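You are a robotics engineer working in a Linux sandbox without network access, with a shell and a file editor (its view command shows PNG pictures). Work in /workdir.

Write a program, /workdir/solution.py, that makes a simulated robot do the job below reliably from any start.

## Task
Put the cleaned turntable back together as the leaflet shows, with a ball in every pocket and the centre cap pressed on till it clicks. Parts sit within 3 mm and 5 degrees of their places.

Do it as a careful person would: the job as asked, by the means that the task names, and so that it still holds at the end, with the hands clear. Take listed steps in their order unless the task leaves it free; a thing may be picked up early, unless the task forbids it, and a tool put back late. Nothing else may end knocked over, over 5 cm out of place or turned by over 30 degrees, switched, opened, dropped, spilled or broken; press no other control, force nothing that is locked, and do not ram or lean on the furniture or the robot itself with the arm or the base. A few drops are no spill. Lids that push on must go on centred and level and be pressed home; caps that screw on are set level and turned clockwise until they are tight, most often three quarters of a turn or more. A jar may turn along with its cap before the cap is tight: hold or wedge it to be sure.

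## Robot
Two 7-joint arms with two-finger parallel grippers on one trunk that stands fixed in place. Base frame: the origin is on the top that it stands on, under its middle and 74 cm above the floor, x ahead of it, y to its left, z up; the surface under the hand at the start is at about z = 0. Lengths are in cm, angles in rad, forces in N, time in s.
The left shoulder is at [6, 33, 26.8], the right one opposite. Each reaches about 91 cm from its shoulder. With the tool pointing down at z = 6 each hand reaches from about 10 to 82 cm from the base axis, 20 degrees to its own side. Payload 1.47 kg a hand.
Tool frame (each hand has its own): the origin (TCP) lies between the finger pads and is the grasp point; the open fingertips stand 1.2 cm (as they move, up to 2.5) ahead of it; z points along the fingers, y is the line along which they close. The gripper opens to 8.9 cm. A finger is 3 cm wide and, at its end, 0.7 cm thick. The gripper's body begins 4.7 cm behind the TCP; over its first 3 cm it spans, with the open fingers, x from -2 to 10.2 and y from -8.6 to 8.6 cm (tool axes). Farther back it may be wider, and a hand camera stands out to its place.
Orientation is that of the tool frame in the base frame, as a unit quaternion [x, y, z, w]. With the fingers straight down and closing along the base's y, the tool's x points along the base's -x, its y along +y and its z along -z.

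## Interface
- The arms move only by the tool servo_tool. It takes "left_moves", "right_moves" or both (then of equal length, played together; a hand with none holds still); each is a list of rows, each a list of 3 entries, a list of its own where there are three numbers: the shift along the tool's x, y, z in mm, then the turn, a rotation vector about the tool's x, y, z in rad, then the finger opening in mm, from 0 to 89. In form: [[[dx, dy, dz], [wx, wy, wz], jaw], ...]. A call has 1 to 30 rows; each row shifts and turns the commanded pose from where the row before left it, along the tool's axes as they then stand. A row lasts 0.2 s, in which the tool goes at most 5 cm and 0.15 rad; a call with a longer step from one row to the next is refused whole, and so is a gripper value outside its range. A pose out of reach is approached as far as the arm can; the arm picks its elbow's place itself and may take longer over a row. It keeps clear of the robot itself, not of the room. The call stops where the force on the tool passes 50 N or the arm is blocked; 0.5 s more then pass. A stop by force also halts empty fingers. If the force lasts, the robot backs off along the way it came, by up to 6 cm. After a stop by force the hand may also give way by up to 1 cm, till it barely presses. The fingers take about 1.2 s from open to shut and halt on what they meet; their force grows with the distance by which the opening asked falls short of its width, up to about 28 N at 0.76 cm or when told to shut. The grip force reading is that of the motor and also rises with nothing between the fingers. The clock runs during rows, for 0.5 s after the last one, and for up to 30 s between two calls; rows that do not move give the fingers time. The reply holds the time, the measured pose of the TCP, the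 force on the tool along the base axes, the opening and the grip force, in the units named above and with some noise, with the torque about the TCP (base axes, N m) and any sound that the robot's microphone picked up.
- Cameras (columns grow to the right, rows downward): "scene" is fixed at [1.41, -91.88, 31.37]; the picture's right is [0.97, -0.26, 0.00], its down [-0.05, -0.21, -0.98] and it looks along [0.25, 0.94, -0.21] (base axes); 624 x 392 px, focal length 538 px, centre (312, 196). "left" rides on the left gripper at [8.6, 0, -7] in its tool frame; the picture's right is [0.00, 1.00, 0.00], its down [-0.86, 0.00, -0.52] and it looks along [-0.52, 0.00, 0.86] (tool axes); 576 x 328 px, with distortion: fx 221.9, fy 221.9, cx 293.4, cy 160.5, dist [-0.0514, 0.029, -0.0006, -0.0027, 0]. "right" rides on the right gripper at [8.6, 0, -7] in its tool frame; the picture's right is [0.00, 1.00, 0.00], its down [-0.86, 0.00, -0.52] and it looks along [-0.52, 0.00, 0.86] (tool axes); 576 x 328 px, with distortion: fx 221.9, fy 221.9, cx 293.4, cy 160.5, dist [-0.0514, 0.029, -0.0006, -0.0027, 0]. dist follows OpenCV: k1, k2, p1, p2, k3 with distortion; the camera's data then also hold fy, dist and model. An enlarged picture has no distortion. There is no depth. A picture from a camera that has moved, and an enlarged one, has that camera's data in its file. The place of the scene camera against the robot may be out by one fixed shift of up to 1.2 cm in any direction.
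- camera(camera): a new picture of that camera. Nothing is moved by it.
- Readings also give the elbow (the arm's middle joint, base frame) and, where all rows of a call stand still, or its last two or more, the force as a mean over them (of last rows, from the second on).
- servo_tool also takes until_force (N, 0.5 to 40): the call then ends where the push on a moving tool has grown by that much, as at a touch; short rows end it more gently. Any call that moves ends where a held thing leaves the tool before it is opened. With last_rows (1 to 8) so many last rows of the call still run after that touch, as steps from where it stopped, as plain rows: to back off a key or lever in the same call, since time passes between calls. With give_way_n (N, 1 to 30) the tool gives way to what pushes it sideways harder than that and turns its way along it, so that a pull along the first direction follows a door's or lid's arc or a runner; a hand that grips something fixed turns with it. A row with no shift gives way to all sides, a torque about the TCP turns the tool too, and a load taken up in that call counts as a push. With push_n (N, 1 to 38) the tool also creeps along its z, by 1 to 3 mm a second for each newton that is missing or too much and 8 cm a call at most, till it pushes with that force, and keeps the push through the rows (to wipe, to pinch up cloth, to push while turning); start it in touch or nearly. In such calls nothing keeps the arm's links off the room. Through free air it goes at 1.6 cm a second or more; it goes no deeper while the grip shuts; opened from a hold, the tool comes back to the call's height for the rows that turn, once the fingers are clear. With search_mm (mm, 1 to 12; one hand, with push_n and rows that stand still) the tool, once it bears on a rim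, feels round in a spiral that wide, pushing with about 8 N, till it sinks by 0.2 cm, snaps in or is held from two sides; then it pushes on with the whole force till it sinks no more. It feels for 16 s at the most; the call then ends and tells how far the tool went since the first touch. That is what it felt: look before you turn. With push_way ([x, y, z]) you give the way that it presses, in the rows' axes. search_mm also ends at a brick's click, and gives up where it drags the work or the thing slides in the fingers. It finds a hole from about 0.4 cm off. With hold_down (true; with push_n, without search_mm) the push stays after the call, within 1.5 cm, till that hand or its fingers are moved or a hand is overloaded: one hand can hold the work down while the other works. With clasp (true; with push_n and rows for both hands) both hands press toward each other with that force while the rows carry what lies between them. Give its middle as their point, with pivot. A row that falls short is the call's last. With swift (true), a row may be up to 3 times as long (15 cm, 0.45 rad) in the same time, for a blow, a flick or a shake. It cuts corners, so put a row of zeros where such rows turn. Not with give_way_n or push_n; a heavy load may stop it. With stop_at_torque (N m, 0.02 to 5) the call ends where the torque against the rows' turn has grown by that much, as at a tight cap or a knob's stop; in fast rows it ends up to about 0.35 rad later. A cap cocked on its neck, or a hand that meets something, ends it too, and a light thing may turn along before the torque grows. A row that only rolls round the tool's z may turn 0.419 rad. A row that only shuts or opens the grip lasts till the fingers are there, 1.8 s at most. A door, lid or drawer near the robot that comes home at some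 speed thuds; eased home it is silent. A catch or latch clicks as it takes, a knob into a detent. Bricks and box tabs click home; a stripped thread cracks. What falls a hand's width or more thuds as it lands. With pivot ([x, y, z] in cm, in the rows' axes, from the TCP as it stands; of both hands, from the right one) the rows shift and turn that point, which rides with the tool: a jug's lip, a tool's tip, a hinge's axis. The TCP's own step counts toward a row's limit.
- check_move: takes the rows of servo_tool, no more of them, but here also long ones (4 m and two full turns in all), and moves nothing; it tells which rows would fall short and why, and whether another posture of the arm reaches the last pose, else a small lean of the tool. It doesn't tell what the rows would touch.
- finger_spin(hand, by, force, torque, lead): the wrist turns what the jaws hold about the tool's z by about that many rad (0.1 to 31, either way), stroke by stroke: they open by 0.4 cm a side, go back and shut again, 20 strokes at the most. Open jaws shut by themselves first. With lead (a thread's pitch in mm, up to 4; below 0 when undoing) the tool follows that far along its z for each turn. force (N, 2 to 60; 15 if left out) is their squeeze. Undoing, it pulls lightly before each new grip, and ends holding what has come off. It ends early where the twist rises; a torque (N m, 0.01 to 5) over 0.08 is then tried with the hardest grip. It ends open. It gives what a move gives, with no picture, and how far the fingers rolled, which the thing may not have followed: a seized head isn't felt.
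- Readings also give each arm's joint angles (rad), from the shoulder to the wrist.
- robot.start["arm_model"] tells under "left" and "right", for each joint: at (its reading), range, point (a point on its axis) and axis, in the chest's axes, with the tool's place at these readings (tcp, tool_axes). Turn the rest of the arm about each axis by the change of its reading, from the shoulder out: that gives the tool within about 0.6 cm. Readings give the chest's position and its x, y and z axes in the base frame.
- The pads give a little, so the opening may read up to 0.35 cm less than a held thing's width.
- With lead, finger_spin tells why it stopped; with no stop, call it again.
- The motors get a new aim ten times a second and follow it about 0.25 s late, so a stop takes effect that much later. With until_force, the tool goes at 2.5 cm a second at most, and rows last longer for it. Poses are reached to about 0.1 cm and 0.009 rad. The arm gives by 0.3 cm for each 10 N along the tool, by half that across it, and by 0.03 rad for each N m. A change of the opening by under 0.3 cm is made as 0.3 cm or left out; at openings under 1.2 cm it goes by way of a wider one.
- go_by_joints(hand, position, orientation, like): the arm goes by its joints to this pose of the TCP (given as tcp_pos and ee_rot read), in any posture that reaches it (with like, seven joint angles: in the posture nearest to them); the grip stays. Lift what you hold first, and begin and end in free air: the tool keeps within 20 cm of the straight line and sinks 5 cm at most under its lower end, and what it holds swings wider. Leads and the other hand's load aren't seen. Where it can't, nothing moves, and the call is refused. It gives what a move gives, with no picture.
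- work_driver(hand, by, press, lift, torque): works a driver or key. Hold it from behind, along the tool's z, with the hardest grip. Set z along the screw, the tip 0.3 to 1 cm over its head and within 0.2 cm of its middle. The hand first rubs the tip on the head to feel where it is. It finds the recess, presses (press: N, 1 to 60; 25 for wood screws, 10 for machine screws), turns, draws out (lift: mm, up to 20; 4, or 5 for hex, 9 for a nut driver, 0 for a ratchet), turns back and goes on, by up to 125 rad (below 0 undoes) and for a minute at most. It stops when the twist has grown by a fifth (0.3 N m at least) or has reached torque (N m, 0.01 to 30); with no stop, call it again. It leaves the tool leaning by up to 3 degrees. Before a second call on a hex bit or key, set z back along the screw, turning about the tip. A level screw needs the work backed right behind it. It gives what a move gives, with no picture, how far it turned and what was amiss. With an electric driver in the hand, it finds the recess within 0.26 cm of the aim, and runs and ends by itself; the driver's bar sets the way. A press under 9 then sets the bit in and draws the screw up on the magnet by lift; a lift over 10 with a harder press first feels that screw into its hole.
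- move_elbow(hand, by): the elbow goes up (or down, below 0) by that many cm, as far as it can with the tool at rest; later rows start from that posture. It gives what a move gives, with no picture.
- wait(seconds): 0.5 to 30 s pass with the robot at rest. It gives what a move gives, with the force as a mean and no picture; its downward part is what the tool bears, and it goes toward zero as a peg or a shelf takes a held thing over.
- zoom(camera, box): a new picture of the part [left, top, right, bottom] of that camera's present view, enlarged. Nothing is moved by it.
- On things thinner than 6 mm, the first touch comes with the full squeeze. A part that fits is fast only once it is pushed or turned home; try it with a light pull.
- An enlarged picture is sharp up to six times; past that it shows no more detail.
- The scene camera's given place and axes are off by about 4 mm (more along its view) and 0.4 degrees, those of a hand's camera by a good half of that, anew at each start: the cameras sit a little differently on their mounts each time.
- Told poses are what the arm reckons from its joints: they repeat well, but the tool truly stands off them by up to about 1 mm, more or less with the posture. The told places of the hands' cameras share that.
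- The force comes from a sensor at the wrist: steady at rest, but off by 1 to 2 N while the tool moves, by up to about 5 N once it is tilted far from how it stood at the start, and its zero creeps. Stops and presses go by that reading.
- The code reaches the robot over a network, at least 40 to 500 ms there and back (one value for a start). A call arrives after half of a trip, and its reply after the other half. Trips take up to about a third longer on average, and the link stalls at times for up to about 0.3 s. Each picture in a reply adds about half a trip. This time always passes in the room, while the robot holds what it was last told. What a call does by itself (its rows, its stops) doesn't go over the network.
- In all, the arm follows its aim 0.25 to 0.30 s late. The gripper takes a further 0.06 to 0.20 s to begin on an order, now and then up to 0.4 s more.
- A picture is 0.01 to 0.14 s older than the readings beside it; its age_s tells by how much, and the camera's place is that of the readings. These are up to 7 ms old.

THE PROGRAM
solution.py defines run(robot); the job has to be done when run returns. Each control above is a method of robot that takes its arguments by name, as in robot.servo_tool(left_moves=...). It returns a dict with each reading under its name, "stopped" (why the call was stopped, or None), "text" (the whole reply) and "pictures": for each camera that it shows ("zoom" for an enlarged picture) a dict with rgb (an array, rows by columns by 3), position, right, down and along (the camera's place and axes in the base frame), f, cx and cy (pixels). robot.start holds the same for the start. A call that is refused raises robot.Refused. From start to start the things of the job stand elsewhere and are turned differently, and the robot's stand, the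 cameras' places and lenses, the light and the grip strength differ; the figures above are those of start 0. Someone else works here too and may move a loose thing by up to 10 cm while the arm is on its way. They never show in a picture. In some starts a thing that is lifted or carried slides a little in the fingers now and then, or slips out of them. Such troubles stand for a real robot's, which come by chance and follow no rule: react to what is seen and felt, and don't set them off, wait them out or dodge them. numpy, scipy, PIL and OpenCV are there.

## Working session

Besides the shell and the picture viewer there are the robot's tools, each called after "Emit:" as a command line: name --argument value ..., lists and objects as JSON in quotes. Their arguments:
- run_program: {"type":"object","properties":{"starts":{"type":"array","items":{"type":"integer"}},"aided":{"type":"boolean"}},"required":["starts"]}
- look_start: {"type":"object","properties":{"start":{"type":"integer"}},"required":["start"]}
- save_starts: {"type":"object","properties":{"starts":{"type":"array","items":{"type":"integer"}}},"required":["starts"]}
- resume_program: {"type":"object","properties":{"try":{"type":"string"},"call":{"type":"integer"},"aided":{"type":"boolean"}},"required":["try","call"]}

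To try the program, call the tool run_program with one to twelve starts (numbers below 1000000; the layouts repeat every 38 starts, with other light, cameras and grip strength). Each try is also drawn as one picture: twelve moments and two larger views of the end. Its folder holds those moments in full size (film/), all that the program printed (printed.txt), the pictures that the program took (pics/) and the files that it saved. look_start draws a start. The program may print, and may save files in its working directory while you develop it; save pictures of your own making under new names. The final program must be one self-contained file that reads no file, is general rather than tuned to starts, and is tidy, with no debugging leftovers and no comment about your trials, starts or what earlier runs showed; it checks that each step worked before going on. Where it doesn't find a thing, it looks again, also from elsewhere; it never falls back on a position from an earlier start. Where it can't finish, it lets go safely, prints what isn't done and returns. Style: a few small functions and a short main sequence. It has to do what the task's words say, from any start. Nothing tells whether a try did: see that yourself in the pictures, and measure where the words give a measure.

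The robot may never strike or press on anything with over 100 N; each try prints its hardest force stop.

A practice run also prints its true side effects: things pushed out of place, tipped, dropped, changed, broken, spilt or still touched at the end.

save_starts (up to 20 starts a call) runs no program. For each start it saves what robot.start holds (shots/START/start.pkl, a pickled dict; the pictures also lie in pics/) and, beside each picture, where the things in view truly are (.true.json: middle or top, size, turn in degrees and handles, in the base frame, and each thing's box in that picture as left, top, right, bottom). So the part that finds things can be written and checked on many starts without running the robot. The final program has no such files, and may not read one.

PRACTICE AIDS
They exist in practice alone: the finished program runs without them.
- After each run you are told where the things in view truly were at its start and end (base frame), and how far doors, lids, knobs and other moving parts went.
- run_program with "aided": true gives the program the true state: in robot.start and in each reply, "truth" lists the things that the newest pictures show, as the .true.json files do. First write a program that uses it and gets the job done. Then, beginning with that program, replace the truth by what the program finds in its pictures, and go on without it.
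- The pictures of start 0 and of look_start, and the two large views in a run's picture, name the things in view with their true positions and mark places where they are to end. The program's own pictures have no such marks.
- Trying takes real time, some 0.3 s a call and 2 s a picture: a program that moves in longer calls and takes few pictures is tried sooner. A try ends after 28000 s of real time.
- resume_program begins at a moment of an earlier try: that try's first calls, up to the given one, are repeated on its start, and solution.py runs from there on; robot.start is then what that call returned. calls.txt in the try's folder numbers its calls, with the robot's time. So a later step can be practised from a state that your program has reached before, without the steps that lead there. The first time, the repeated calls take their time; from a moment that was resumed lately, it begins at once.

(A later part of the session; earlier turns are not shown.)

```bash
cd /workdir; cat dev/s1.py
```

```text
"""Puts the turntable together: bush, cage, balls, top race, platter and centre cap.

Lengths are in cm in the base frame. Every part is round, so the hand cameras find it by its
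rims; a spot is the middle of a part's underside.
"""
import contextlib
import itertools
import warnings
from collections import namedtuple

import cv2
import numpy as np
from scipy import ndimage
from scipy.optimize import least_squares
from scipy.spatial.transform import Rotation

UP = np.array([0.0, 0.0, 1.0])
FLIP = np.diag([1.0, -1.0, -1.0])
TWISTS = np.linspace(-2.6, 2.6, 21)  # the turns of the wrist that are tried
HEADINGS = np.arange(36) * np.pi / 36  # the ways in which a fallen bush may point

# Colours, as weights on the logarithms of red, green and blue.
LIGHT = np.float32([1, 1, 1]) / 3
RED = np.float32([1, -1, 0])
YELLOW = np.float32([0.5, 0.5, -1])

# A rim has more of its colour inside than outside. Its outline lies at the height `far` on the
# side away from the camera and at the height `near` on the side toward it.
Rim = namedtuple("Rim", "radius far near colour")


class Part:
    """rims: what it is known by; grip and tip: the opening and the fingertips' height that it is taken with;
    face: the height of its broad upper face; seat: where it stands when mounted."""

    def __init__(self, name, radius, height, rims, grip=0.0, tip=0.0, face=0.0, seat=0.0):
        self.name, self.radius, self.height, self.rims = name, radius, height, rims
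        self.grip, self.tip, self.face, self.seat = grip, tip, face, seat


FOOT = Part("foot", 7.5, 6.0, [Rim(5.6, 6.0, 6.0, RED + LIGHT / 2)], face=6.0)
BUSH = Part("bush", 0.95, 3.8, [Rim(0.63, 3.68, 3.68, -LIGHT), Rim(0.93, 3.76, 3.76, LIGHT + YELLOW)],
            grip=1.9, tip=2.0, seat=6.0)
FALLEN = Part("fallen bush", 2.1, 1.9, [Rim(0.95, 0.95, 0.95, YELLOW)], grip=1.9, tip=0.3)
CAGE = Part("cage", 5.65, 1.5, [Rim(5.62, 0.35, 0.35, LIGHT), Rim(5.65, 0.35, 0.0, YELLOW)],
            grip=2.8, tip=0.6, face=0.4, seat=6.0)
BALL = Part("ball", 0.8, 1.6, [Rim(0.68, 1.05, 1.05, LIGHT)], grip=1.6, tip=0.3, seat=6.0)
RACE = Part("top race", 5.4, 1.8, [Rim(5.4, 0.3, 0.3, LIGHT), Rim(0.97, 1.72, 1.72, -LIGHT)],
            grip=2.8, tip=0.55, face=0.3, seat=7.6)
PLATTER = Part("platter", 10.0, 3.0, [Rim(10.0, 2.95, 2.95, LIGHT), Rim(1.45, 2.92, 2.92, -LIGHT)],
               grip=1.0, face=3.0, seat=7.9)
CAP = Part("centre cap", 1.4, 1.1, [Rim(1.4, 1.0, 0.0, RED)], grip=2.8, tip=0.5, face=1.1, seat=9.8)
SPINDLE = Part("spindle", 0.6, 10.6, [Rim(0.6, 10.45, 10.45, -YELLOW)])
ORDER = BUSH, CAGE, BALL, RACE, PLATTER, CAP
POCKETS, POCKET_CIRCLE = 8, 4.2
LEAFLET_SIZE, LEAFLET_SLOPE = (19.3, 42.0, 26.5), 1.75
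# Heights of a part's underside: where it is surely on its guide, and how far it is led.
WAY_DOWN = {BUSH: (6.3, 6.0), CAGE: (9.68, 6.0), RACE: (9.68, 7.6), PLATTER: (9.1, 7.9), CAP: (10.7, 10.55)}


class Trouble(Exception):
    """A step that could not be done."""


# ---------------------------------------------------------------------------------- geometry

def turned(rotvec):
    return cv2.Rodrigues(np.asarray(rotvec, float))[0]


def turn_of(matrix):
    return Rotation.from_matrix(matrix).as_rotvec()


def spokes(count, phase=0.0):
    """Level unit vectors, evenly spread."""
    angle = phase + np.arange(count) * 2 * np.pi / count
    return np.column_stack([np.cos(angle), np.sin(angle), 0 * angle])


def apart(a, b):
    """Level distance between points."""
    return np.linalg.norm((np.asarray(a) - b)[..., :2], axis=-1)


def mesh(low, high, step):
    """A level grid of points; x grows with the row and y with the column."""
    x, y = np.meshgrid(*[np.arange(a, b, step) for a, b in zip(low[:2], high[:2])], indexing="ij")
    return np.dstack([x, y, 0 * x])


def facing(yaw, tilt=0.0, roll=0.0):
    """Fingers down with the camera toward yaw; tilt leans the wrist that way, roll to its side."""
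    return Rotation.from_euler("ZYX", [yaw, tilt, roll]).as_matrix() @ FLIP


def tip_reach(width):
    """How far the fingertips stand ahead of the TCP at this opening."""
    return np.sqrt(30.25 - (width / 2 - 0.9) ** 2) - 3


def filled(box, step):
    """Points that fill a box, given as its three ranges."""
    return np.array(list(itertools.product(*[np.linspace(a, b, int(abs(b - a) / step) + 2) for a, b in box])))


def finger_boxes(width):
    """Boxes round the fingers and their links, in the tool frame."""
    half, tip = width / 2, tip_reach(width)
    return [((-1.5, 1.5), (side * half, side * (half + out)), (tip - back, tip - front))
            for side in (-1, 1) for out, front, back in ((0.7, 0, 1), (1.3, 1, 4), (3, 4, 6), (5.4, 6, 9))]


def hand_points(width):
    """Points that fill the fingers, the gripper's body, the camera and the wrist, in the tool frame."""
    solid = [((-2.5, 2.5), (-5.5, 5.5), (-8, -4.7)), ((0, 10.2), (-2, 2), (-10, -6.3)),
             ((-5.5, 5.5), (-5.5, 5.5), (-32, -8))]
    return np.vstack([filled(box, 1.2) for box in finger_boxes(width)] + [filled(box, 2.5) for box in solid])


def part_points(part):
    """Points that outline a part, from its spot."""
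    return np.vstack([spokes(24) * part.radius * share + UP * height
                      for share in (0.3, 0.65, 1) for height in (0, part.height)])


# ---------------------------------------------------------------------------------- pictures

class View:
    """One picture of a hand camera; fix is the camera's shift and turn on its mount."""

    def __init__(self, picture, fix):
        self.told = picture["position"], np.column_stack([picture["right"], picture["down"], picture["along"]])
        self.focal, self.middle = picture["f"], [picture["cx"], picture["cy"]]
        self.lens = picture.get("dist", np.zeros(5))
        self.image = np.log(picture["rgb"].astype(np.float32) + 8)
        self.correct(fix)

    def correct(self, fix):
        origin, axes = self.told
        self.origin, self.axes = origin + axes @ fix[:3], axes @ turned(fix[3:])

    def blank(self, points):
        """Leaves out what a body with these corners covers."""
        outline = cv2.convexHull(self.pixels(points).astype(np.int32))
        cv2.fillConvexPoly(self.image, outline, (np.nan,) * 3)

    def pixels(self, points):
        local = (points - self.origin) @ self.axes
        flat = np.clip(local[..., :2] / np.maximum(local[..., 2:], 0.01), -3, 3)
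        square = (flat ** 2).sum(-1, keepdims=True)
        k1, k2, p1, p2 = self.lens[:4]
        skew = np.array([p2, p1])
        flat = flat * (1 + k1 * square + k2 * square ** 2 + 2 * (flat @ skew)[..., None]) + square * skew
        return flat * self.focal + self.middle

    def sample(self, image, points, blur=0.0):
        """Values of an image of this view at a 2-d array of points, blurred by so many cm."""
        if blur:
            distance = np.linalg.norm(points.mean((0, 1)) - self.origin)
            image = cv2.GaussianBlur(image, (0, 0), blur * self.focal / distance)
        where = (self.pixels(points) - 0.5).astype(np.float32)
        return cv2.remap(image, where, None, cv2.INTER_LINEAR, borderValue=(np.nan,) * 4)


def plan_of(view, grid, rim):
    """The rim's colour as seen from straight above, at the rim's height."""
    step = grid[1, 0, 0] - grid[0, 0, 0]
    return view.sample(view.image @ rim.colour, grid + UP * (rim.far + rim.near) / 2, step / 3)


def edge_votes(plan, outlines):
    """For each outline and each point of the plan, how well edges run round it, and how much of that is seen.

    An outline is a square array that tells how many grid steps each of its cells lies outside it.
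    """
    slope = np.array(np.gradient(plan))
    slope /= np.hypot(*slope) + 0.06

    def total(values, kernel):
        return cv2.filter2D(np.nan_to_num(values), -1, kernel, borderType=cv2.BORDER_CONSTANT)

    for outside in outlines:
        band = np.maximum(0, 1 - abs(outside))
        band /= band.sum()
        inward = -sum(total(part, band * way) for part, way in zip(slope, np.gradient(outside)))
        yield inward, total(np.isfinite(slope[0]).astype(np.float32), band)


def oblongs(length, width, headings):
    """Outlines of an oblong at these headings; its sides are given in grid steps."""
    size = int(np.hypot(length, width) / 2) + 2
    x, y = np.mgrid[-size:size + 1, -size:size + 1]
    cells = [(x + 1j * y) * np.exp(-1j * heading) for heading in headings]
    return [np.maximum(abs(cell.real) - length / 2, abs(cell.imag) - width / 2) for cell in cells]


def rim_votes(view, grid, rim):
    """Edge votes for a circle."""
    radius = rim.radius / (grid[1, 0, 0] - grid[0, 0, 0])
    size = int(radius) + 2
    return next(edge_votes(plan_of(view, grid, rim), [np.hypot(*np.mgrid[-size:size + 1, -size:size + 1]) - radius]))


def bar_votes(view, grid, rim, headings=HEADINGS[::3]):
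    """Edge votes for a bar twice as long as it is wide, at the best of these headings."""
    width = 2 * rim.radius / (grid[1, 0, 0] - grid[0, 0, 0])
    return np.max(list(edge_votes(plan_of(view, grid, rim), oblongs(2 * width, width, headings))), axis=0)


def glint_votes(view, grid, rim):
    """For each grid point, how far it outshines all that lies round it, and whether that is seen."""
    step = grid[1, 0, 0] - grid[0, 0, 0]
    plan = view.sample(view.image @ rim.colour, grid + UP * rim.far, 0.25)
    size = int(1.8 / step)
    length = np.hypot(*np.mgrid[-size:size + 1, -size:size + 1]) * step
    seen = ndimage.minimum_filter(np.isfinite(plan), 2 * size + 1)
    plan = np.nan_to_num(plan)
    lead = plan - cv2.dilate(plan, np.uint8((length > 1.2) & (length < 1.8)))
    return ndimage.maximum_filter(np.clip(2 * lead, 0, 1), 3) * seen, seen


def likeness(views, rims, grid, vote=rim_votes):
    """For each grid point, how much the views agree that these rims stand there (up to 1)."""
    rays = [view.origin - grid for view in views]
    weights = [(ray[..., 2] / np.linalg.norm(ray, axis=-1)) ** 4 for ray in rays]
    scores = []
    for rim in rims:
        votes, seen = sum(w * np.array(vote(view, grid, rim)) for view, w in zip(views, weights))
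        scores.append(votes / (seen + 0.1))
    return np.min(scores, axis=0)


def trace(view, rim, spot, reach):
    """Points of the sharpest edge within reach of where the rim is expected."""
    way = spokes(120)
    height = np.where(way @ (view.origin - spot) > 0, rim.near, rim.far)
    ring = spot + way * rim.radius + height[:, None] * UP
    across = np.linspace(-reach, reach, 41)
    profile = view.sample(view.image @ rim.colour, ring[:, None] + way[:, None] * across[:, None], reach / 16)
    seen = np.isfinite(profile).all(1)
    fall = np.maximum(-np.gradient(profile[seen], axis=1), 1e-6)
    weight = fall ** 2 * (abs(across - across[fall.argmax(1), None]) < reach / 4)
    shift = weight @ across / weight.sum(1)
    return ring[seen] + way[seen] * shift[:, None], way[seen], shift


def fit_rim(view, rim, spot):
    """Returns the spot that fits the rim best, the rim's seeming radius and the share that fits."""
    for reach in np.array([4, 2, 1.2]) * (0.06 + rim.radius / 80):
        _, way, shift = trace(view, rim, spot, reach)
        if len(shift) < 25:
            return spot, rim.radius, 0.0
        terms = np.column_stack([way[:, :2], np.ones(len(way))])
        fit = least_squares(lambda x: terms @ x - shift, np.zeros(3), loss="cauchy", f_scale=reach / 8)
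        spot, rim = spot + [*fit.x[:2], 0], rim._replace(radius=rim.radius + fit.x[2])
    return spot, rim.radius, np.mean(abs(fit.fun) < reach / 3)


def recognise(view, rims, guess, slack):
    """The spot of these rims within slack of the guess and at its height, or None if there is none."""
    rim = rims[0]
    span = rim.radius + slack + 0.8
    grid = mesh(guess - span, guess + span, min(0.25, rim.radius / 5)) + UP * guess[2]
    score = likeness([view], rims, grid) * (apart(grid, guess) <= slack)
    spot, radius, share = fit_rim(view, rim, grid[np.unravel_index(score.argmax(), score.shape)])
    right_size = abs(radius - rim.radius) < 0.12 + rim.radius / 20
    return spot if score.max() > 0.25 and share > 0.2 + rim.radius / 25 and right_size else None


def fallen_lie(view, guess):
    """The spot and heading of the fallen bush near the guess, or None if it is not there."""
    grid = mesh(guess - 5, guess + 5, 0.2) + UP * guess[2]
    scores = np.array([bar_votes(view, grid, FALLEN.rims[0], [heading])[0] for heading in HEADINGS])
    turn, row, column = np.unravel_index(scores.argmax(), scores.shape)
    return (grid[row, column], HEADINGS[turn]) if scores.max() > 0.3 else None


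def has_ball(view, pocket):
    """A ball mirrors the room, while the floor of an empty pocket is plain."""
    points = pocket + UP * 0.2 + spokes(40) * np.linspace(0.1, 0.5, 6)[:, None, None]
    return np.std(view.sample(view.image, points, 0.03) - view.sample(view.image, points, 0.06)) > 0.0225


def mount_error(views, spots):
    """The shift and turn of a camera on its mount that make its views of the foot agree."""
    rim = FOOT.rims[0]
    rays = [(trace(view, rim, spot, 0.15)[0] - view.origin) @ view.axes for view, spot in zip(views, spots)]

    def misfit(x):
        errors = [x[:3] / 0.3, x[3:6] / 0.005]
        for view, local in zip(views, rays):
            origin, ray = view.origin + view.axes @ x[:3], local @ (view.axes @ turned(x[3:6])).T
            hits = origin + ray * (rim.far - origin[2]) / ray[:, 2:]
            errors.append((apart(hits, [*x[6:], 0]) - rim.radius) / 0.1)
        return np.concatenate(errors)

    return least_squares(misfit, [0] * 6 + list(spots[0][:2]), loss="soft_l1", f_scale=0.5).x[:6]


def wall_line(views, grid):
    """How far ahead the wall stands: there the table ends in a long, straight edge."""
    steps = [np.diff(view.sample(view.image @ LIGHT, grid, 0.3), axis=0) for view in views]
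    return grid[np.nanargmax(abs(np.nanmedian(np.hstack(steps), axis=1))), 0, 0]


def bulk(views, grid):
    """How high things may stand on each grid point, as the table is not seen past them."""
    middle = grid[30:110, 40:-40]
    hidden, heights = np.ones(grid.shape[:2], bool), np.zeros(grid.shape[:2])
    tables = []
    for view in views:
        tone = cv2.blur(view.image, (3, 3)) - np.nanmedian(view.sample(view.image, middle), axis=(0, 1))
        light = tone @ LIGHT
        table = (light < 0.45) & (abs(tone - light[..., None]).max(2) < 0.16)
        patches, _ = ndimage.label(ndimage.binary_opening(table, np.ones((5, 5))))
        wide = np.bincount(patches.ravel()) > patches.size / 25
        tables.append(np.float32(wide[patches] & (patches > 0)))
    for level in np.arange(0.5, 27, 1.5):
        for view, table in zip(views, tables):
            hidden &= ~(view.sample(table, grid + UP * level) > 0.9)
        heights[hidden] = level + 1.5
    return heights


def as_blocks(heights):
    """Levels each sizeable patch of a height map to a block, and leaves out the rest."""
    patches, count = ndimage.label(ndimage.binary_opening(heights > 0, np.ones((7, 7))))
    return np.array([0] + [np.median(heights[patches == number + 1]) for number in range(count)])[patches]


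def leaflet_heights(views, grid, near):
    """A height map of the leaflet, which leans back over a light base; all zero if it does not stand near."""
    step, headings = grid[1, 0, 0] - grid[0, 0, 0], np.radians(np.arange(-20, 21))
    depth, width, height = LEAFLET_SIZE
    darkest = np.nanmin([view.sample(view.image @ LIGHT, grid + UP * 0.2, 0.2) for view in views], axis=0)
    scores = np.array([votes * near for votes, _ in edge_votes(darkest, oblongs(depth / step, width / step, headings))])
    turn, row, column = np.unravel_index(scores.argmax(), scores.shape)
    back, aside, _ = np.moveaxis((grid - grid[row, column]) @ turned(UP * headings[turn]), -1, 0)
    covered = (abs(back) < depth / 2 + 0.5) & (abs(aside) < width / 2 + 1) & (scores.max() > 0.45)
    return covered * np.minimum(1.5 + (back + depth / 2) * LEAFLET_SLOPE, height + 0.5)
```

```bash
cd /workdir; sed -n 150,420p runs/044_start204/calls.txt | tr '\n' ';' ; ls runs/044_start204/pics | tr '\n' ' '; ls runs/044_start204/film; cat dev/hooks.py; cat dev/mk.sh
```

```text
150 282.8 s check_move;151 282.9 s check_move;152 285.6 s servo_tool;153 285.7 s zoom;154 285.9 s zoom;155 286.2 s check_move;156 286.3 s check_move;157 291.8 s servo_tool;158 291.9 s zoom;159 292.8 s servo_tool;160 296.1 s servo_tool;161 297.5 s servo_tool;162 298.6 s servo_tool;163 298.7 s check_move;164 298.8 s check_move;165 302.6 s servo_tool;166 305.6 s servo_tool;167 306.9 s servo_tool;168 307.9 s servo_tool;169 308.1 s check_move;170 308.2 s check_move;171 310.8 s servo_tool;172 310.9 s zoom;173 311.1 s zoom;174 311.4 s check_move;175 311.6 s check_move;176 318.0 s servo_tool;177 318.1 s zoom;178 319.1 s servo_tool;179 322.4 s servo_tool;180 323.8 s servo_tool;181 324.9 s servo_tool;182 325.0 s check_move;183 325.1 s check_move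;184 331.3 s servo_tool;185 334.3 s servo_tool;186 335.6 s servo_tool;187 336.6 s servo_tool;188 336.7 s check_move;189 336.9 s check_move;190 339.5 s servo_tool;191 339.6 s zoom;192 339.8 s zoom;193 340.1 s check_move;194 340.2 s check_move;195 347.1 s servo_tool;196 348.8 s servo_tool;197 348.9 s zoom;198 349.8 s servo_tool;199 353.0 s servo_tool;200 354.4 s servo_tool;201 355.5 s servo_tool;202 355.6 s check_move;203 355.7 s check_move;204 362.2 s servo_tool;205 365.0 s servo_tool;206 366.2 s servo_tool;207 367.2 s servo_tool;208 367.4 s check_move;209 367.5 s check_move;210 369.9 s servo_tool;211 370.1 s zoom;212 370.2 s zoom;213 370.6 s check_move;214 370.8 s check_move;215 373.6 s servo_tool;216 373.7 s zoom;217 374.6 s servo_tool;218 377.8 s servo_tool;219 379.2 s servo_tool;220 380.3 s servo_tool;221 380.4 s check_move;222 380.5 s check_move;223 384.8 s servo_tool;224 387.9 s servo_tool;225 389.2 s servo_tool;226 390.2 s servo_tool;227 390.4 s check_move;228 390.5 s check_move;229 393.1 s servo_tool;230 393.2 s zoom;231 393.4 s zoom;232 393.8 s check_move;233 393.9 s check_move;234 397.9 s servo_tool;235 398.0 s zoom;236 399.0 s servo_tool;237 402.3 s servo_tool;238 403.7 s servo_tool;239 404.7 s servo_tool;240 404.9 s check_move;241 405.0 s check_move;242 411.2 s servo_tool;243 414.2 s servo_tool;244 415.5 s servo_tool;245 416.5 s servo_tool;246 416.6 s check_move;247 418.8 s servo_tool;248 419.0 s check_move;249 425.6 s servo_tool;250 429.3 s go_by_joints;251 429.4 s check_move;252 429.6 s check_move;253 436.2 s servo_tool;254 436.3 s zoom;255 436.5 s zoom;256 436.8 s check_move;257 439.4 s servo_tool;258 439.6 s check_move;259 445.6 s servo_tool;260 445.8 s check_move;261 445.9 s check_move;262 453.5 s servo_tool;263 455.7 s servo_tool;264 455.9 s zoom;265 457.5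 s servo_tool;266 460.8 s servo_tool;267 462.2 s servo_tool;268 463.2 s servo_tool;269 463.4 s check_move;270 463.5 s check_move;271 467.5 s servo_tool;272 470.6 s servo_tool;273 471.8 s servo_tool;274 472.8 s servo_tool;275 473.0 s check_move;276 473.1 s check_move;277 475.5 s servo_tool;278 475.6 s zoom;279 475.8 s zoom;280 476.1 s check_move;281 476.2 s check_move;282 478.7 s servo_tool;283 478.8 s zoom;284 479.7 s servo_tool;285 482.9 s servo_tool;286 484.4 s servo_tool;287 485.4 s servo_tool;288 485.5 s check_move;289 485.7 s check_move;290 489.7 s servo_tool;291 489.8 s zoom;292 491.7 s servo_tool;293 498.5 s servo_tool;294 499.7 s servo_tool;295 500.8 s servo_tool;296 500.9 s check_move;297 501.0 s check_move;298 503.3 s servo_tool;299 504.1 s servo_tool;300 508.6 s servo_tool;301 513.9 s servo_tool;302 515.1 s servo_tool;303 515.3 s check_move;304 517.3 s servo_tool;305 517.5 s check_move;306 523.5 s servo_tool;307 523.6 s check_move;308 523.8 s check_move;309 529.8 s servo_tool;310 529.9 s zoom;311 530.1 s check_move;312 530.2 s check_move;313 535.5 s servo_tool;314 535.6 s zoom;315 544.2 s check_move;316 544.3 s check_move;317 544.4 s check_move;318 548.2 s servo_tool;319 551.5 s servo_tool;320 554.0 s servo_tool;321 557.3 s servo_tool;322 558.5 s servo_tool;323 560.6 s servo_tool;324 563.3 s servo_tool;325 565.9 s servo_tool;326 568.5 s servo_tool;327 571.8 s servo_tool;328 574.4 s servo_tool;329 577.0 s servo_tool;330 579.7 s servo_tool;331 582.3 s servo_tool;332 582.4 s zoom;333 583.5 s servo_tool;334 589.9 s servo_tool;335 602.5 s servo_tool;336 603.8 s servo_tool;337 603.9 s check_move;338 605.4 s servo_tool;339 605.5 s check_move;340 611.5 s servo_tool;341 617.4 s servo_tool;342 619.8 s servo_tool;343 621.4 s servo_tool;344 624.6 s servo_tool;345 627.2 s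 servo_tool;346 627.4 s check_move;347 629.7 s servo_tool;348 629.9 s check_move;349 635.9 s servo_tool;350 639.8 s go_by_joints;351 645.6 s servo_tool;352 645.7 s camera;353 651.6 s servo_tool;354 651.7 s camera;355 655.6 s servo_tool;356 655.7 s camera;357 661.6 s servo_tool;358 661.7 s camera;359 661.9 s check_move;360 663.1 s servo_tool;361 663.3 s check_move;362 669.2 s servo_tool;363 670.3 s go_by_joints;364 676.2 s servo_tool;365 676.3 s camera;366 682.2 s servo_tool;367 682.3 s camera;368 685.9 s servo_tool;369 686.0 s camera;370 691.9 s servo_tool;371 692.0 s camera;372 695.1 s check_move;373 695.3 s check_move;374 697.7 s servo_tool;375 697.8 s zoom;376 698.1 s check_move;377 698.2 s check_move;378 703.2 s servo_tool;379 703.3 s zoom;380 712.0 s check_move;381 712.2 s check_move;382 712.3 s check_move;383 716.1 s servo_tool;384 719.4 s servo_tool;385 722.0 s servo_tool;386 725.3 s servo_tool;387 726.5 s servo_tool;388 728.5 s servo_tool;389 731.1 s servo_tool;390 733.8 s servo_tool;391 736.4 s servo_tool;392 739.6 s servo_tool;393 742.5 s servo_tool;394 745.1 s servo_tool;395 747.8 s servo_tool;396 750.4 s servo_tool;397 750.5 s zoom;398 751.9 s servo_tool;399 758.3 s servo_tool;400 771.0 s servo_tool;401 772.2 s servo_tool;402 773.0 s servo_tool;403 774.6 s wait;404 774.8 s check_move;405 775.9 s servo_tool;406 776.0 s check_move;407 777.6 s servo_tool;408 777.7 s check_move;409 778.6 s servo_tool;410 778.7 s check_move;411 780.2 s servo_tool;412 780.4 s check_move;413 786.4 s servo_tool;414 787.5 s go_by_joints;415 787.7 s check_move;416 787.8 s check_move;417 791.7 s servo_tool;418 793.3 s wait;419 793.5 s check_move;420 795.1 s servo_tool;000_left.json 000_left.png 000_right.json 000_right.png 000_scene.json 000_scene.png 014_left.json 014_left.png 017_left.json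 017_left.png 019_left.json 019_left.png 022_left.json 022_left.png 031_right.json 031_right.png 034_right.json 034_right.png 036_right.json 036_right.png 039_right.json 039_right.png 042_zoom.json 042_zoom.png 044_zoom.json 044_zoom.png 047_zoom.json 047_zoom.png 049_zoom.json 049_zoom.png 052_zoom.json 052_zoom.png 062_zoom.json 062_zoom.png 064_zoom.json 064_zoom.png 067_zoom.json 067_zoom.png 069_zoom.json 069_zoom.png 072_zoom.json 072_zoom.png 077_zoom.json 077_zoom.png 086_zoom.json 086_zoom.png 096_zoom.json 096_zoom.png 100_zoom.json 100_zoom.png 110_zoom.json 110_zoom.png 136_zoom.json 136_zoom.png 137_zoom.json 137_zoom.png 141_zoom.json 141_zoom.png 157_zoom.json 157_zoom.png 158_zoom.json 158_zoom.png 168_zoom.json 168_zoom.png 183_zoom.json 183_zoom.png 184_zoom.json 184_zoom.png 188_zoom.json 188_zoom.png 203_zoom.json 203_zoom.png 204_zoom.json 204_zoom.png 209_zoom.json 209_zoom.png 224_zoom.json 224_zoom.png 225_zoom.json 225_zoom.png 230_zoom.json 230_zoom.png 245_zoom.json 245_zoom.png 246_zoom.json 246_zoom.png 251_zoom.json 251_zoom.png 265_zoom.json 265_zoom.png 266_zoom.json 266_zoom.png 271_zoom.json 271_zoom.png 292_zoom.json 292_zoom.png 293_zoom.json 293_zoom.png 302_zoom.json 302_zoom.png 317_zoom.json 317_zoom.png 318_zoom.json 318_zoom.png 322_zoom.json 322_zoom.png 331_zoom.json 331_zoom.png 351_zoom.json 351_zoom.png 355_zoom.json 355_zoom.png 375_zoom.json 375_zoom.png 397_left.json 397_left.png 399_left.json 399_left.png 401_left.json 401_left.png 403_left.json 403_left.png 411_right.json 411_right.png 413_right.json 413_right.png 415_right.json 415_right.png 417_right.json 417_right.png 421_zoom.json 421_zoom.png 425_zoom.json 425_zoom.png 445_zoom.json 445_zoom.png 476_left.json 476_left.png 478_left.json 478_left.png 480_left.json 480_left.png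 482_left.json 482_left.png 489_right.json 489_right.png 491_right.json 491_right.png 493_right.json 493_right.png 495_right.json 495_right.png 511_left.json 511_left.png 513_left.json 513_left.png 515_left.json 515_left.png 517_left.json 517_left.png 524_right.json 524_right.png 526_right.json 526_right.png 529_right.json 529_right.png 531_right.json 531_right.png 535_zoom.json 535_zoom.png 539_zoom.json 539_zoom.png 550_left.json 550_left.png 553_left.json 553_left.png 555_left.json 555_left.png 557_left.json 557_left.png 563_right.json 563_right.png 565_right.json 565_right.png 567_right.json 567_right.png 569_right.json 569_right.png 573_zoom.json 573_zoom.png 578_zoom.json 578_zoom.png 588_left.json 588_left.png 590_left.json 590_left.png 592_left.json 592_left.png 594_left.json 594_left.png 601_right.json 601_right.png 604_right.json 604_right.png 606_right.json 606_right.png 608_right.json 608_right.png 623_left.json 623_left.png 625_left.json 625_left.png 627_left.json 627_left.png 630_left.json 630_left.png 637_right.json 637_right.png 639_right.json 639_right.png 641_right.json 641_right.png 643_right.json 643_right.png 658_left.json 658_left.png 660_left.json 660_left.png 662_left.json 662_left.png 664_left.json 664_left.png 670_right.json 670_right.png 672_right.json 672_right.png 674_right.json 674_right.png 676_right.json 676_right.png 00_0s.png
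01_43s.png
02_89s.png
03_153s.png
04_222s.png
05_318s.png
06_436s.png
07_605s.png
08_792s.png
09_982s.png
10_1153s.png
11_1290s.png


# ======================= development hooks (not part of the final program) =======================
import pickle, sys, traceback, time as _time
np.set_printoptions(precision=2, suppress=True, linewidth=200)
_log = open("log.txt", "w", buffering=1)
_NAME = {FALLEN:'brass bush',FOOT:'turntable foot',BUSH:'brass bush',CAGE:'ball cage',BALL:'steel ball',RACE:'top race',PLATTER:'turntable platter',CAP:'centre cap'}
_S = dict(n=0, truth=None, pic=0, last=None, t=0, all={})
_KNOWN = {'stopped','text','time_s','pictures','truth','chest position','chest axes'}
def L(*a): print(*a, file=_log)
def _who():
    f = sys._getframe(2); out = []
    while f and f.f_code.co_name not in ('run', '_run'):
        out.append(f.f_code.co_name); f = f.f_back
    return '<'.join(n for n in out if n not in ('servo', 'call', '<lambda>', 'persist', 'locate', 'look', 'follow'))[:60]
class _Proxy:
    def __init__(s, r): s._r = r; s.start = r.start; s.Refused = r.Refused
    def __getattr__(s, name):
        def call(**k):
            _S['n'] += 1
            try: r = getattr(s._r, name)(**k)
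            except s.Refused as e: L(_S['n'], name, 'REFUSED', e, _who()); raise
            if r.get('truth'): _S['truth'] = r['truth']
            for t in r.get('truth') or []:
                if t['name'] in ('leaflet', 'ball holder', 'decoration block', 'chocolate brownie'):
                    now = np.array([*t['centre'], t['yaw']]); was = _S.setdefault('seen', {}).setdefault(t['name'], now)
                    if 0.25 < abs(now - was).max() and abs(now - was)[:2].max() < 40: L('   MOVED', t['name'], was, now)
                    _S['seen'][t['name']] = now
            if name == 'camera':
                if _S['n'] - _S.get('lastcam', 0) > 8: _S['all'] = {}
                _S['lastcam'] = _S['n']
                for t in r.get('truth') or []:
                    _S.setdefault('full', {})[t['name'] + (str(t['centre']) if 'ball' in t['name'][-4:] else '')] = t
                    if t['name'] in _NAME.values(): _S['all'][t['name'].split()[-1] + str(tuple(t['centre']))] = t['tilt']
            if name in ('camera', 'zoom'):
                _S['pic'] += 1; p = list(r['pictures'].values())[0]; _S['last'] = (p, k['camera'])
                L(_S['n'], name, k['camera'], 'pic', _S['pic'], _who())
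                for a in _S.get('arms', []):
                    if a.part and r.get('truth'):
                        T = [t for t in r['truth'] if t['name'] == _NAME[a.part]]
                        if T:
                            c = a.load_spot() + UP * a.part.height / 2; t = min(T, key=lambda t: np.linalg.norm(t['centre'] - c))
                            L('   HELD', a.part.name, 'true-est in tool axes', (t['centre'] - c) @ a.axes, 'tilt', t['tilt'], 'lean', round(a.axes[2, 0], 2))
            elif name == 'check_move':
                if 'short' in r['text']: L(_S['n'], 'check', r['text'][0], r['text'][r['text'].find('(row'):][:60])
            else:
                h = k.get('hand') or ('left' if 'left_moves' in k else 'right'); _S['t'] = r['time_s']; _S['state'] = {a: b for a, b in r.items() if a not in ('pictures', 'truth')}
                extra = {a: b for a, b in r.items() if a not in _KNOWN and not a.startswith(('left', 'right', 'stop'))}
                L(_S['n'], f"t={r['time_s']}", h[0], r[h+'_tcp_pos'], 'F', r[h+'_wrist_force'], 'w', r[h+'_width'], 'g', r[h+'_grip_force'], _who(),
                  *(['M', r[h+'_moment'], 'q', r[h+'_joint angles']] if '_platter' in _who() else []), (r['stopped'] or '').replace('the force on the tool changed by as much as was asked','TOUCH').split('; the commanded')[0], extra or '')
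            return r
        return call
def _true(part, spot):
    T = [t for t in (_S['truth'] or []) if t['name'] == _NAME.get(part, 'turntable foot')]
    if not T: return ''
    t = min(T, key=lambda t: apart(np.array(t['centre']), spot))
    return f"TRUE d={(np.array(t['centre']) - spot)[:2]} z={t['foot_top_z'][0]} tilt={t['tilt']}"
def _keep(view, tag, **more):
    p, h = _S['last']; name = f"v{_S['pic']:03d}_{tag}"
    pickle.dump(dict({a: b for a, b in p.items() if a != 'rgb'}, jpg=cv2.imencode('.png', p['rgb'])[1], origin=view.origin, axes=view.axes, blank=np.packbits(np.isnan(view.image[..., 0])), truth=_S['truth'], state=_S.get('state'), hand=h, **more), open(name + '.pkl', 'wb'))
    return name
_recognise, _fit_rim = recognise, fit_rim
def fit_rim(view, rim, spot):
    _S['fit'] = _fit_rim(view, rim, spot); return _S['fit']
_likeness = likeness
def likeness(views, part, grid, *a):
    _S['score'] = _likeness(views, part, grid, *a); return _S['score']
def recognise(view, rims, guess, slack):
    out = _recognise(view, rims, guess, slack); spot, radius, share = _S['fit']
    part = next(p for p in (FOOT, BUSH, CAGE, BALL, RACE, PLATTER, CAP, SPINDLE) if any(rims[0] is r for r in p.rims))
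    name = _keep(view, part.name.split()[-1], guess=guess, slack=slack, part=part.name)
    L('   SEE' if out is not None else '   MISS', part.name, spot, 'off', (spot - guess)[:2], f"dr={radius - rims[0].radius:.3f} q={share:.2f} s={_S['score'].max():.2f}", _true(part, spot), 'z0', round(guess[2], 2))
    im = _S['last'][0]['rgb'][..., ::-1].copy(); im[np.isnan(view.image[..., 0])] //= 2
    for u in view.pixels(spot + spokes(40) * radius + UP * rims[0].far): cv2.circle(im, tuple(int(v) for v in u), 1, (0, 255, 0) if out is not None else (0, 0, 255), -1)
    cv2.imwrite(name + '.jpg', im)
    return out
_fallen_lie = fallen_lie
def fallen_lie(view, guess):
    out = _fallen_lie(view, guess); name = _keep(view, 'fallen', guess=guess); cv2.imwrite(name + '.jpg', _S['last'][0]['rgb'][..., ::-1])
    L('   LIE', out and (out[0], np.degrees(out[1])), _true(BUSH, out[0] if out else guess), [t['yaw'] for t in _S['truth'] or [] if t['name'] == 'brass bush'])
    return out
_has_ball = has_ball
def has_ball(view, spot):
    if _S.get('kept') != _S['pic']:
        _S['kept'] = _S['pic']; _S['spots'] = []; cv2.imwrite(f"v{_S['pic']:03d}_pockets.jpg", _S['last'][0]['rgb'][..., ::-1])
    out = _has_ball(view, spot); _S['spots'].append((spot, out))
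    if len(_S['spots']) == 8: _keep(view, 'pockets', spots=_S['spots']); L('   POCKETS', ''.join('o' if b else '.' for _, b in _S['spots']))
    return out
_note = Bench.note
def _note2(s):
    _S['arms'] = s.arms; _note(s); pickle.dump([dict(told=v.told, origin=v.origin, axes=v.axes, focal=v.focal, middle=v.middle, lens=v.lens, png=cv2.imencode('.png', np.nan_to_num(np.exp(v.image) - 7.5).astype(np.uint8))[1], blank=np.packbits(np.isnan(v.image[..., 0]))) for _, v in s.views], open(f'survey{s.surveys}.pkl', 'wb')); L('   SURVEY', s.axis, [(p.name.split()[-1], tuple(map(float, v[:2]))) for p, v in s.loose])
    if s.surveys > 1: L('   TRUTH', sorted(_S['all'].items()))
    cv2.imwrite(f"map{s.surveys}.jpg", cv2.applyColorMap((np.maximum(s.heights(), -2) * 8 + 16).astype(np.uint8), cv2.COLORMAP_JET)[::-1, ::-1])
Bench.note = _note2
_leaflet_heights = leaflet_heights
def leaflet_heights(views, grid, near):
    h = _leaflet_heights(views, grid, near); L('   LEAFLET', grid[h > 0].mean(0)[:2] if h.any() else 'NOT FOUND'); return h
_mount_error = mount_error
def mount_error(*a):
    x = _mount_error(*a); L('   FIX', x[:3], np.degrees(x[3:])); return x
_approach = approach
def approach(bench, ways, **k):
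    ways = list(ways); arm, poses = _approach(bench, ways, **k)
    L('   WAY', arm.side, 'cost', round(next(c for c, _, p in ways if p is poses), 1), 'best', round(min(w[0] for w in ways), 1), 'polar', arm.polar(*poses[-1])[3:], sys._getframe(1).f_code.co_name)
    return arm, poses
_print = print
def print(*a, **k):
    if 'file' not in k: _print('   PRINT', *a, file=_log)
    _print(*a, **k)
_run = run
def run(robot):
    try: _run(_Proxy(robot))
    except BaseException: L(traceback.format_exc()); print(traceback.format_exc()[-200:])
    L('END', _S['t'], 'calls', _S['n'], 'pics', _S['pic'])
#!/bin/bash
cd /workdir/dev
if [ "$1" = final ]; then cat s1.py s2.py s3.py > ../solution.py; else cat s1.py s2.py s3.py hooks.py $@ > ../solution.py; fi
python3 -m py_compile ../solution.py && wc -l ../solution.py
```

View /workdir/runs/044_start204/film.png

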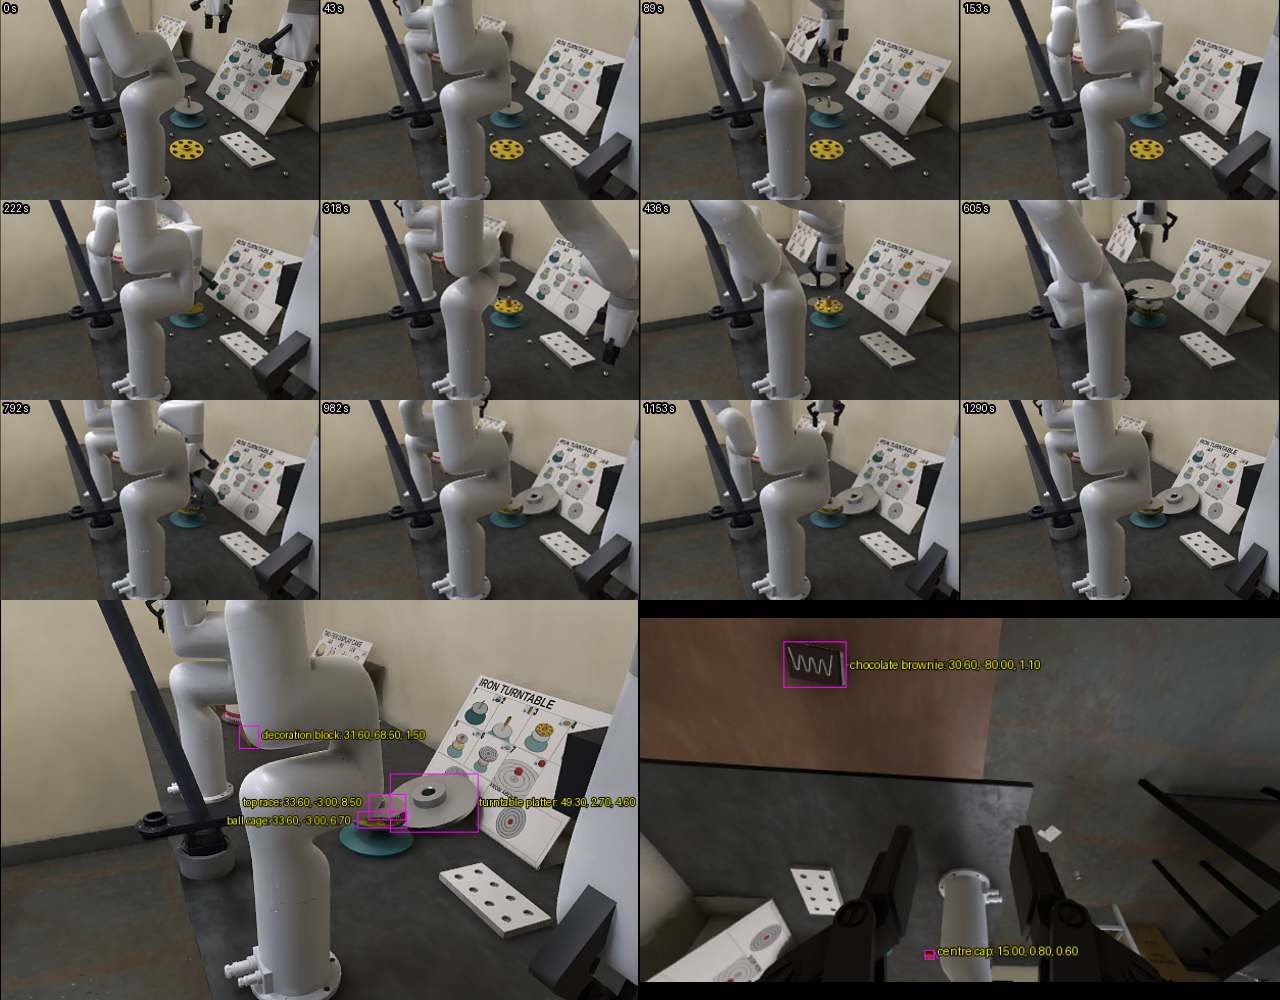

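```bash
cd /workdir; cat mont.py | head -30; python3 - <<'E'
import cv2, numpy as np
d='runs/044_start204/'
ims=[cv2.imread(d+p) for p in ['pics/351_zoom.png','pics/355_zoom.png','pics/375_zoom.png','pics/421_zoom.png','pics/425_zoom.png','pics/445_zoom.png']]
ims=[cv2.resize(i,(420,int(420*i.shape[0]/i.shape[1]))) for i in ims]
h=max(i.shape[0] for i in ims)
ims=[np.pad(i,((0,h-i.shape[0]),(0,0),(0,0))) for i in ims]
cv2.imwrite('/tmp/m.png',np.vstack([np.hstack(ims[:3]),np.hstack(ims[3:])]))
E
cd dev; ./mk.sh
```

```text
import cv2,numpy as np,sys,os
# mont.py dir cols scale names...
d,cols,sc=sys.argv[1],int(sys.argv[2]),float(sys.argv[3]);names=sys.argv[4:]
T=[]
for n in names:
    f=os.path.join(d,n if n.endswith(('.png','.jpg')) else n+'.png'); im=cv2.imread(f)
    W,H=int(576*sc),int(328*sc)
    t=np.zeros((H,W,3),np.uint8)
    if im is not None:
        k=min(W/im.shape[1],H/im.shape[0]); im=cv2.resize(im,None,fx=k,fy=k,interpolation=cv2.INTER_AREA if k<1 else cv2.INTER_CUBIC)[:H,:W]
        if os.environ.get('G'): im=(255*(im/255.)**float(os.environ['G'])).astype(np.uint8)
        t[:im.shape[0],:im.shape[1]]=im
    cv2.putText(t,os.path.basename(n),(4,14),0,.5,(0,255,0),1);T.append(t)
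while len(T)%cols: T.append(T[0]*0)
cv2.imwrite(os.environ.get('O','/workdir/a.png'),np.vstack([np.hstack(T[i:i+cols]) for i in range(0,len(T),cols)]))
1307 ../solution.py
```

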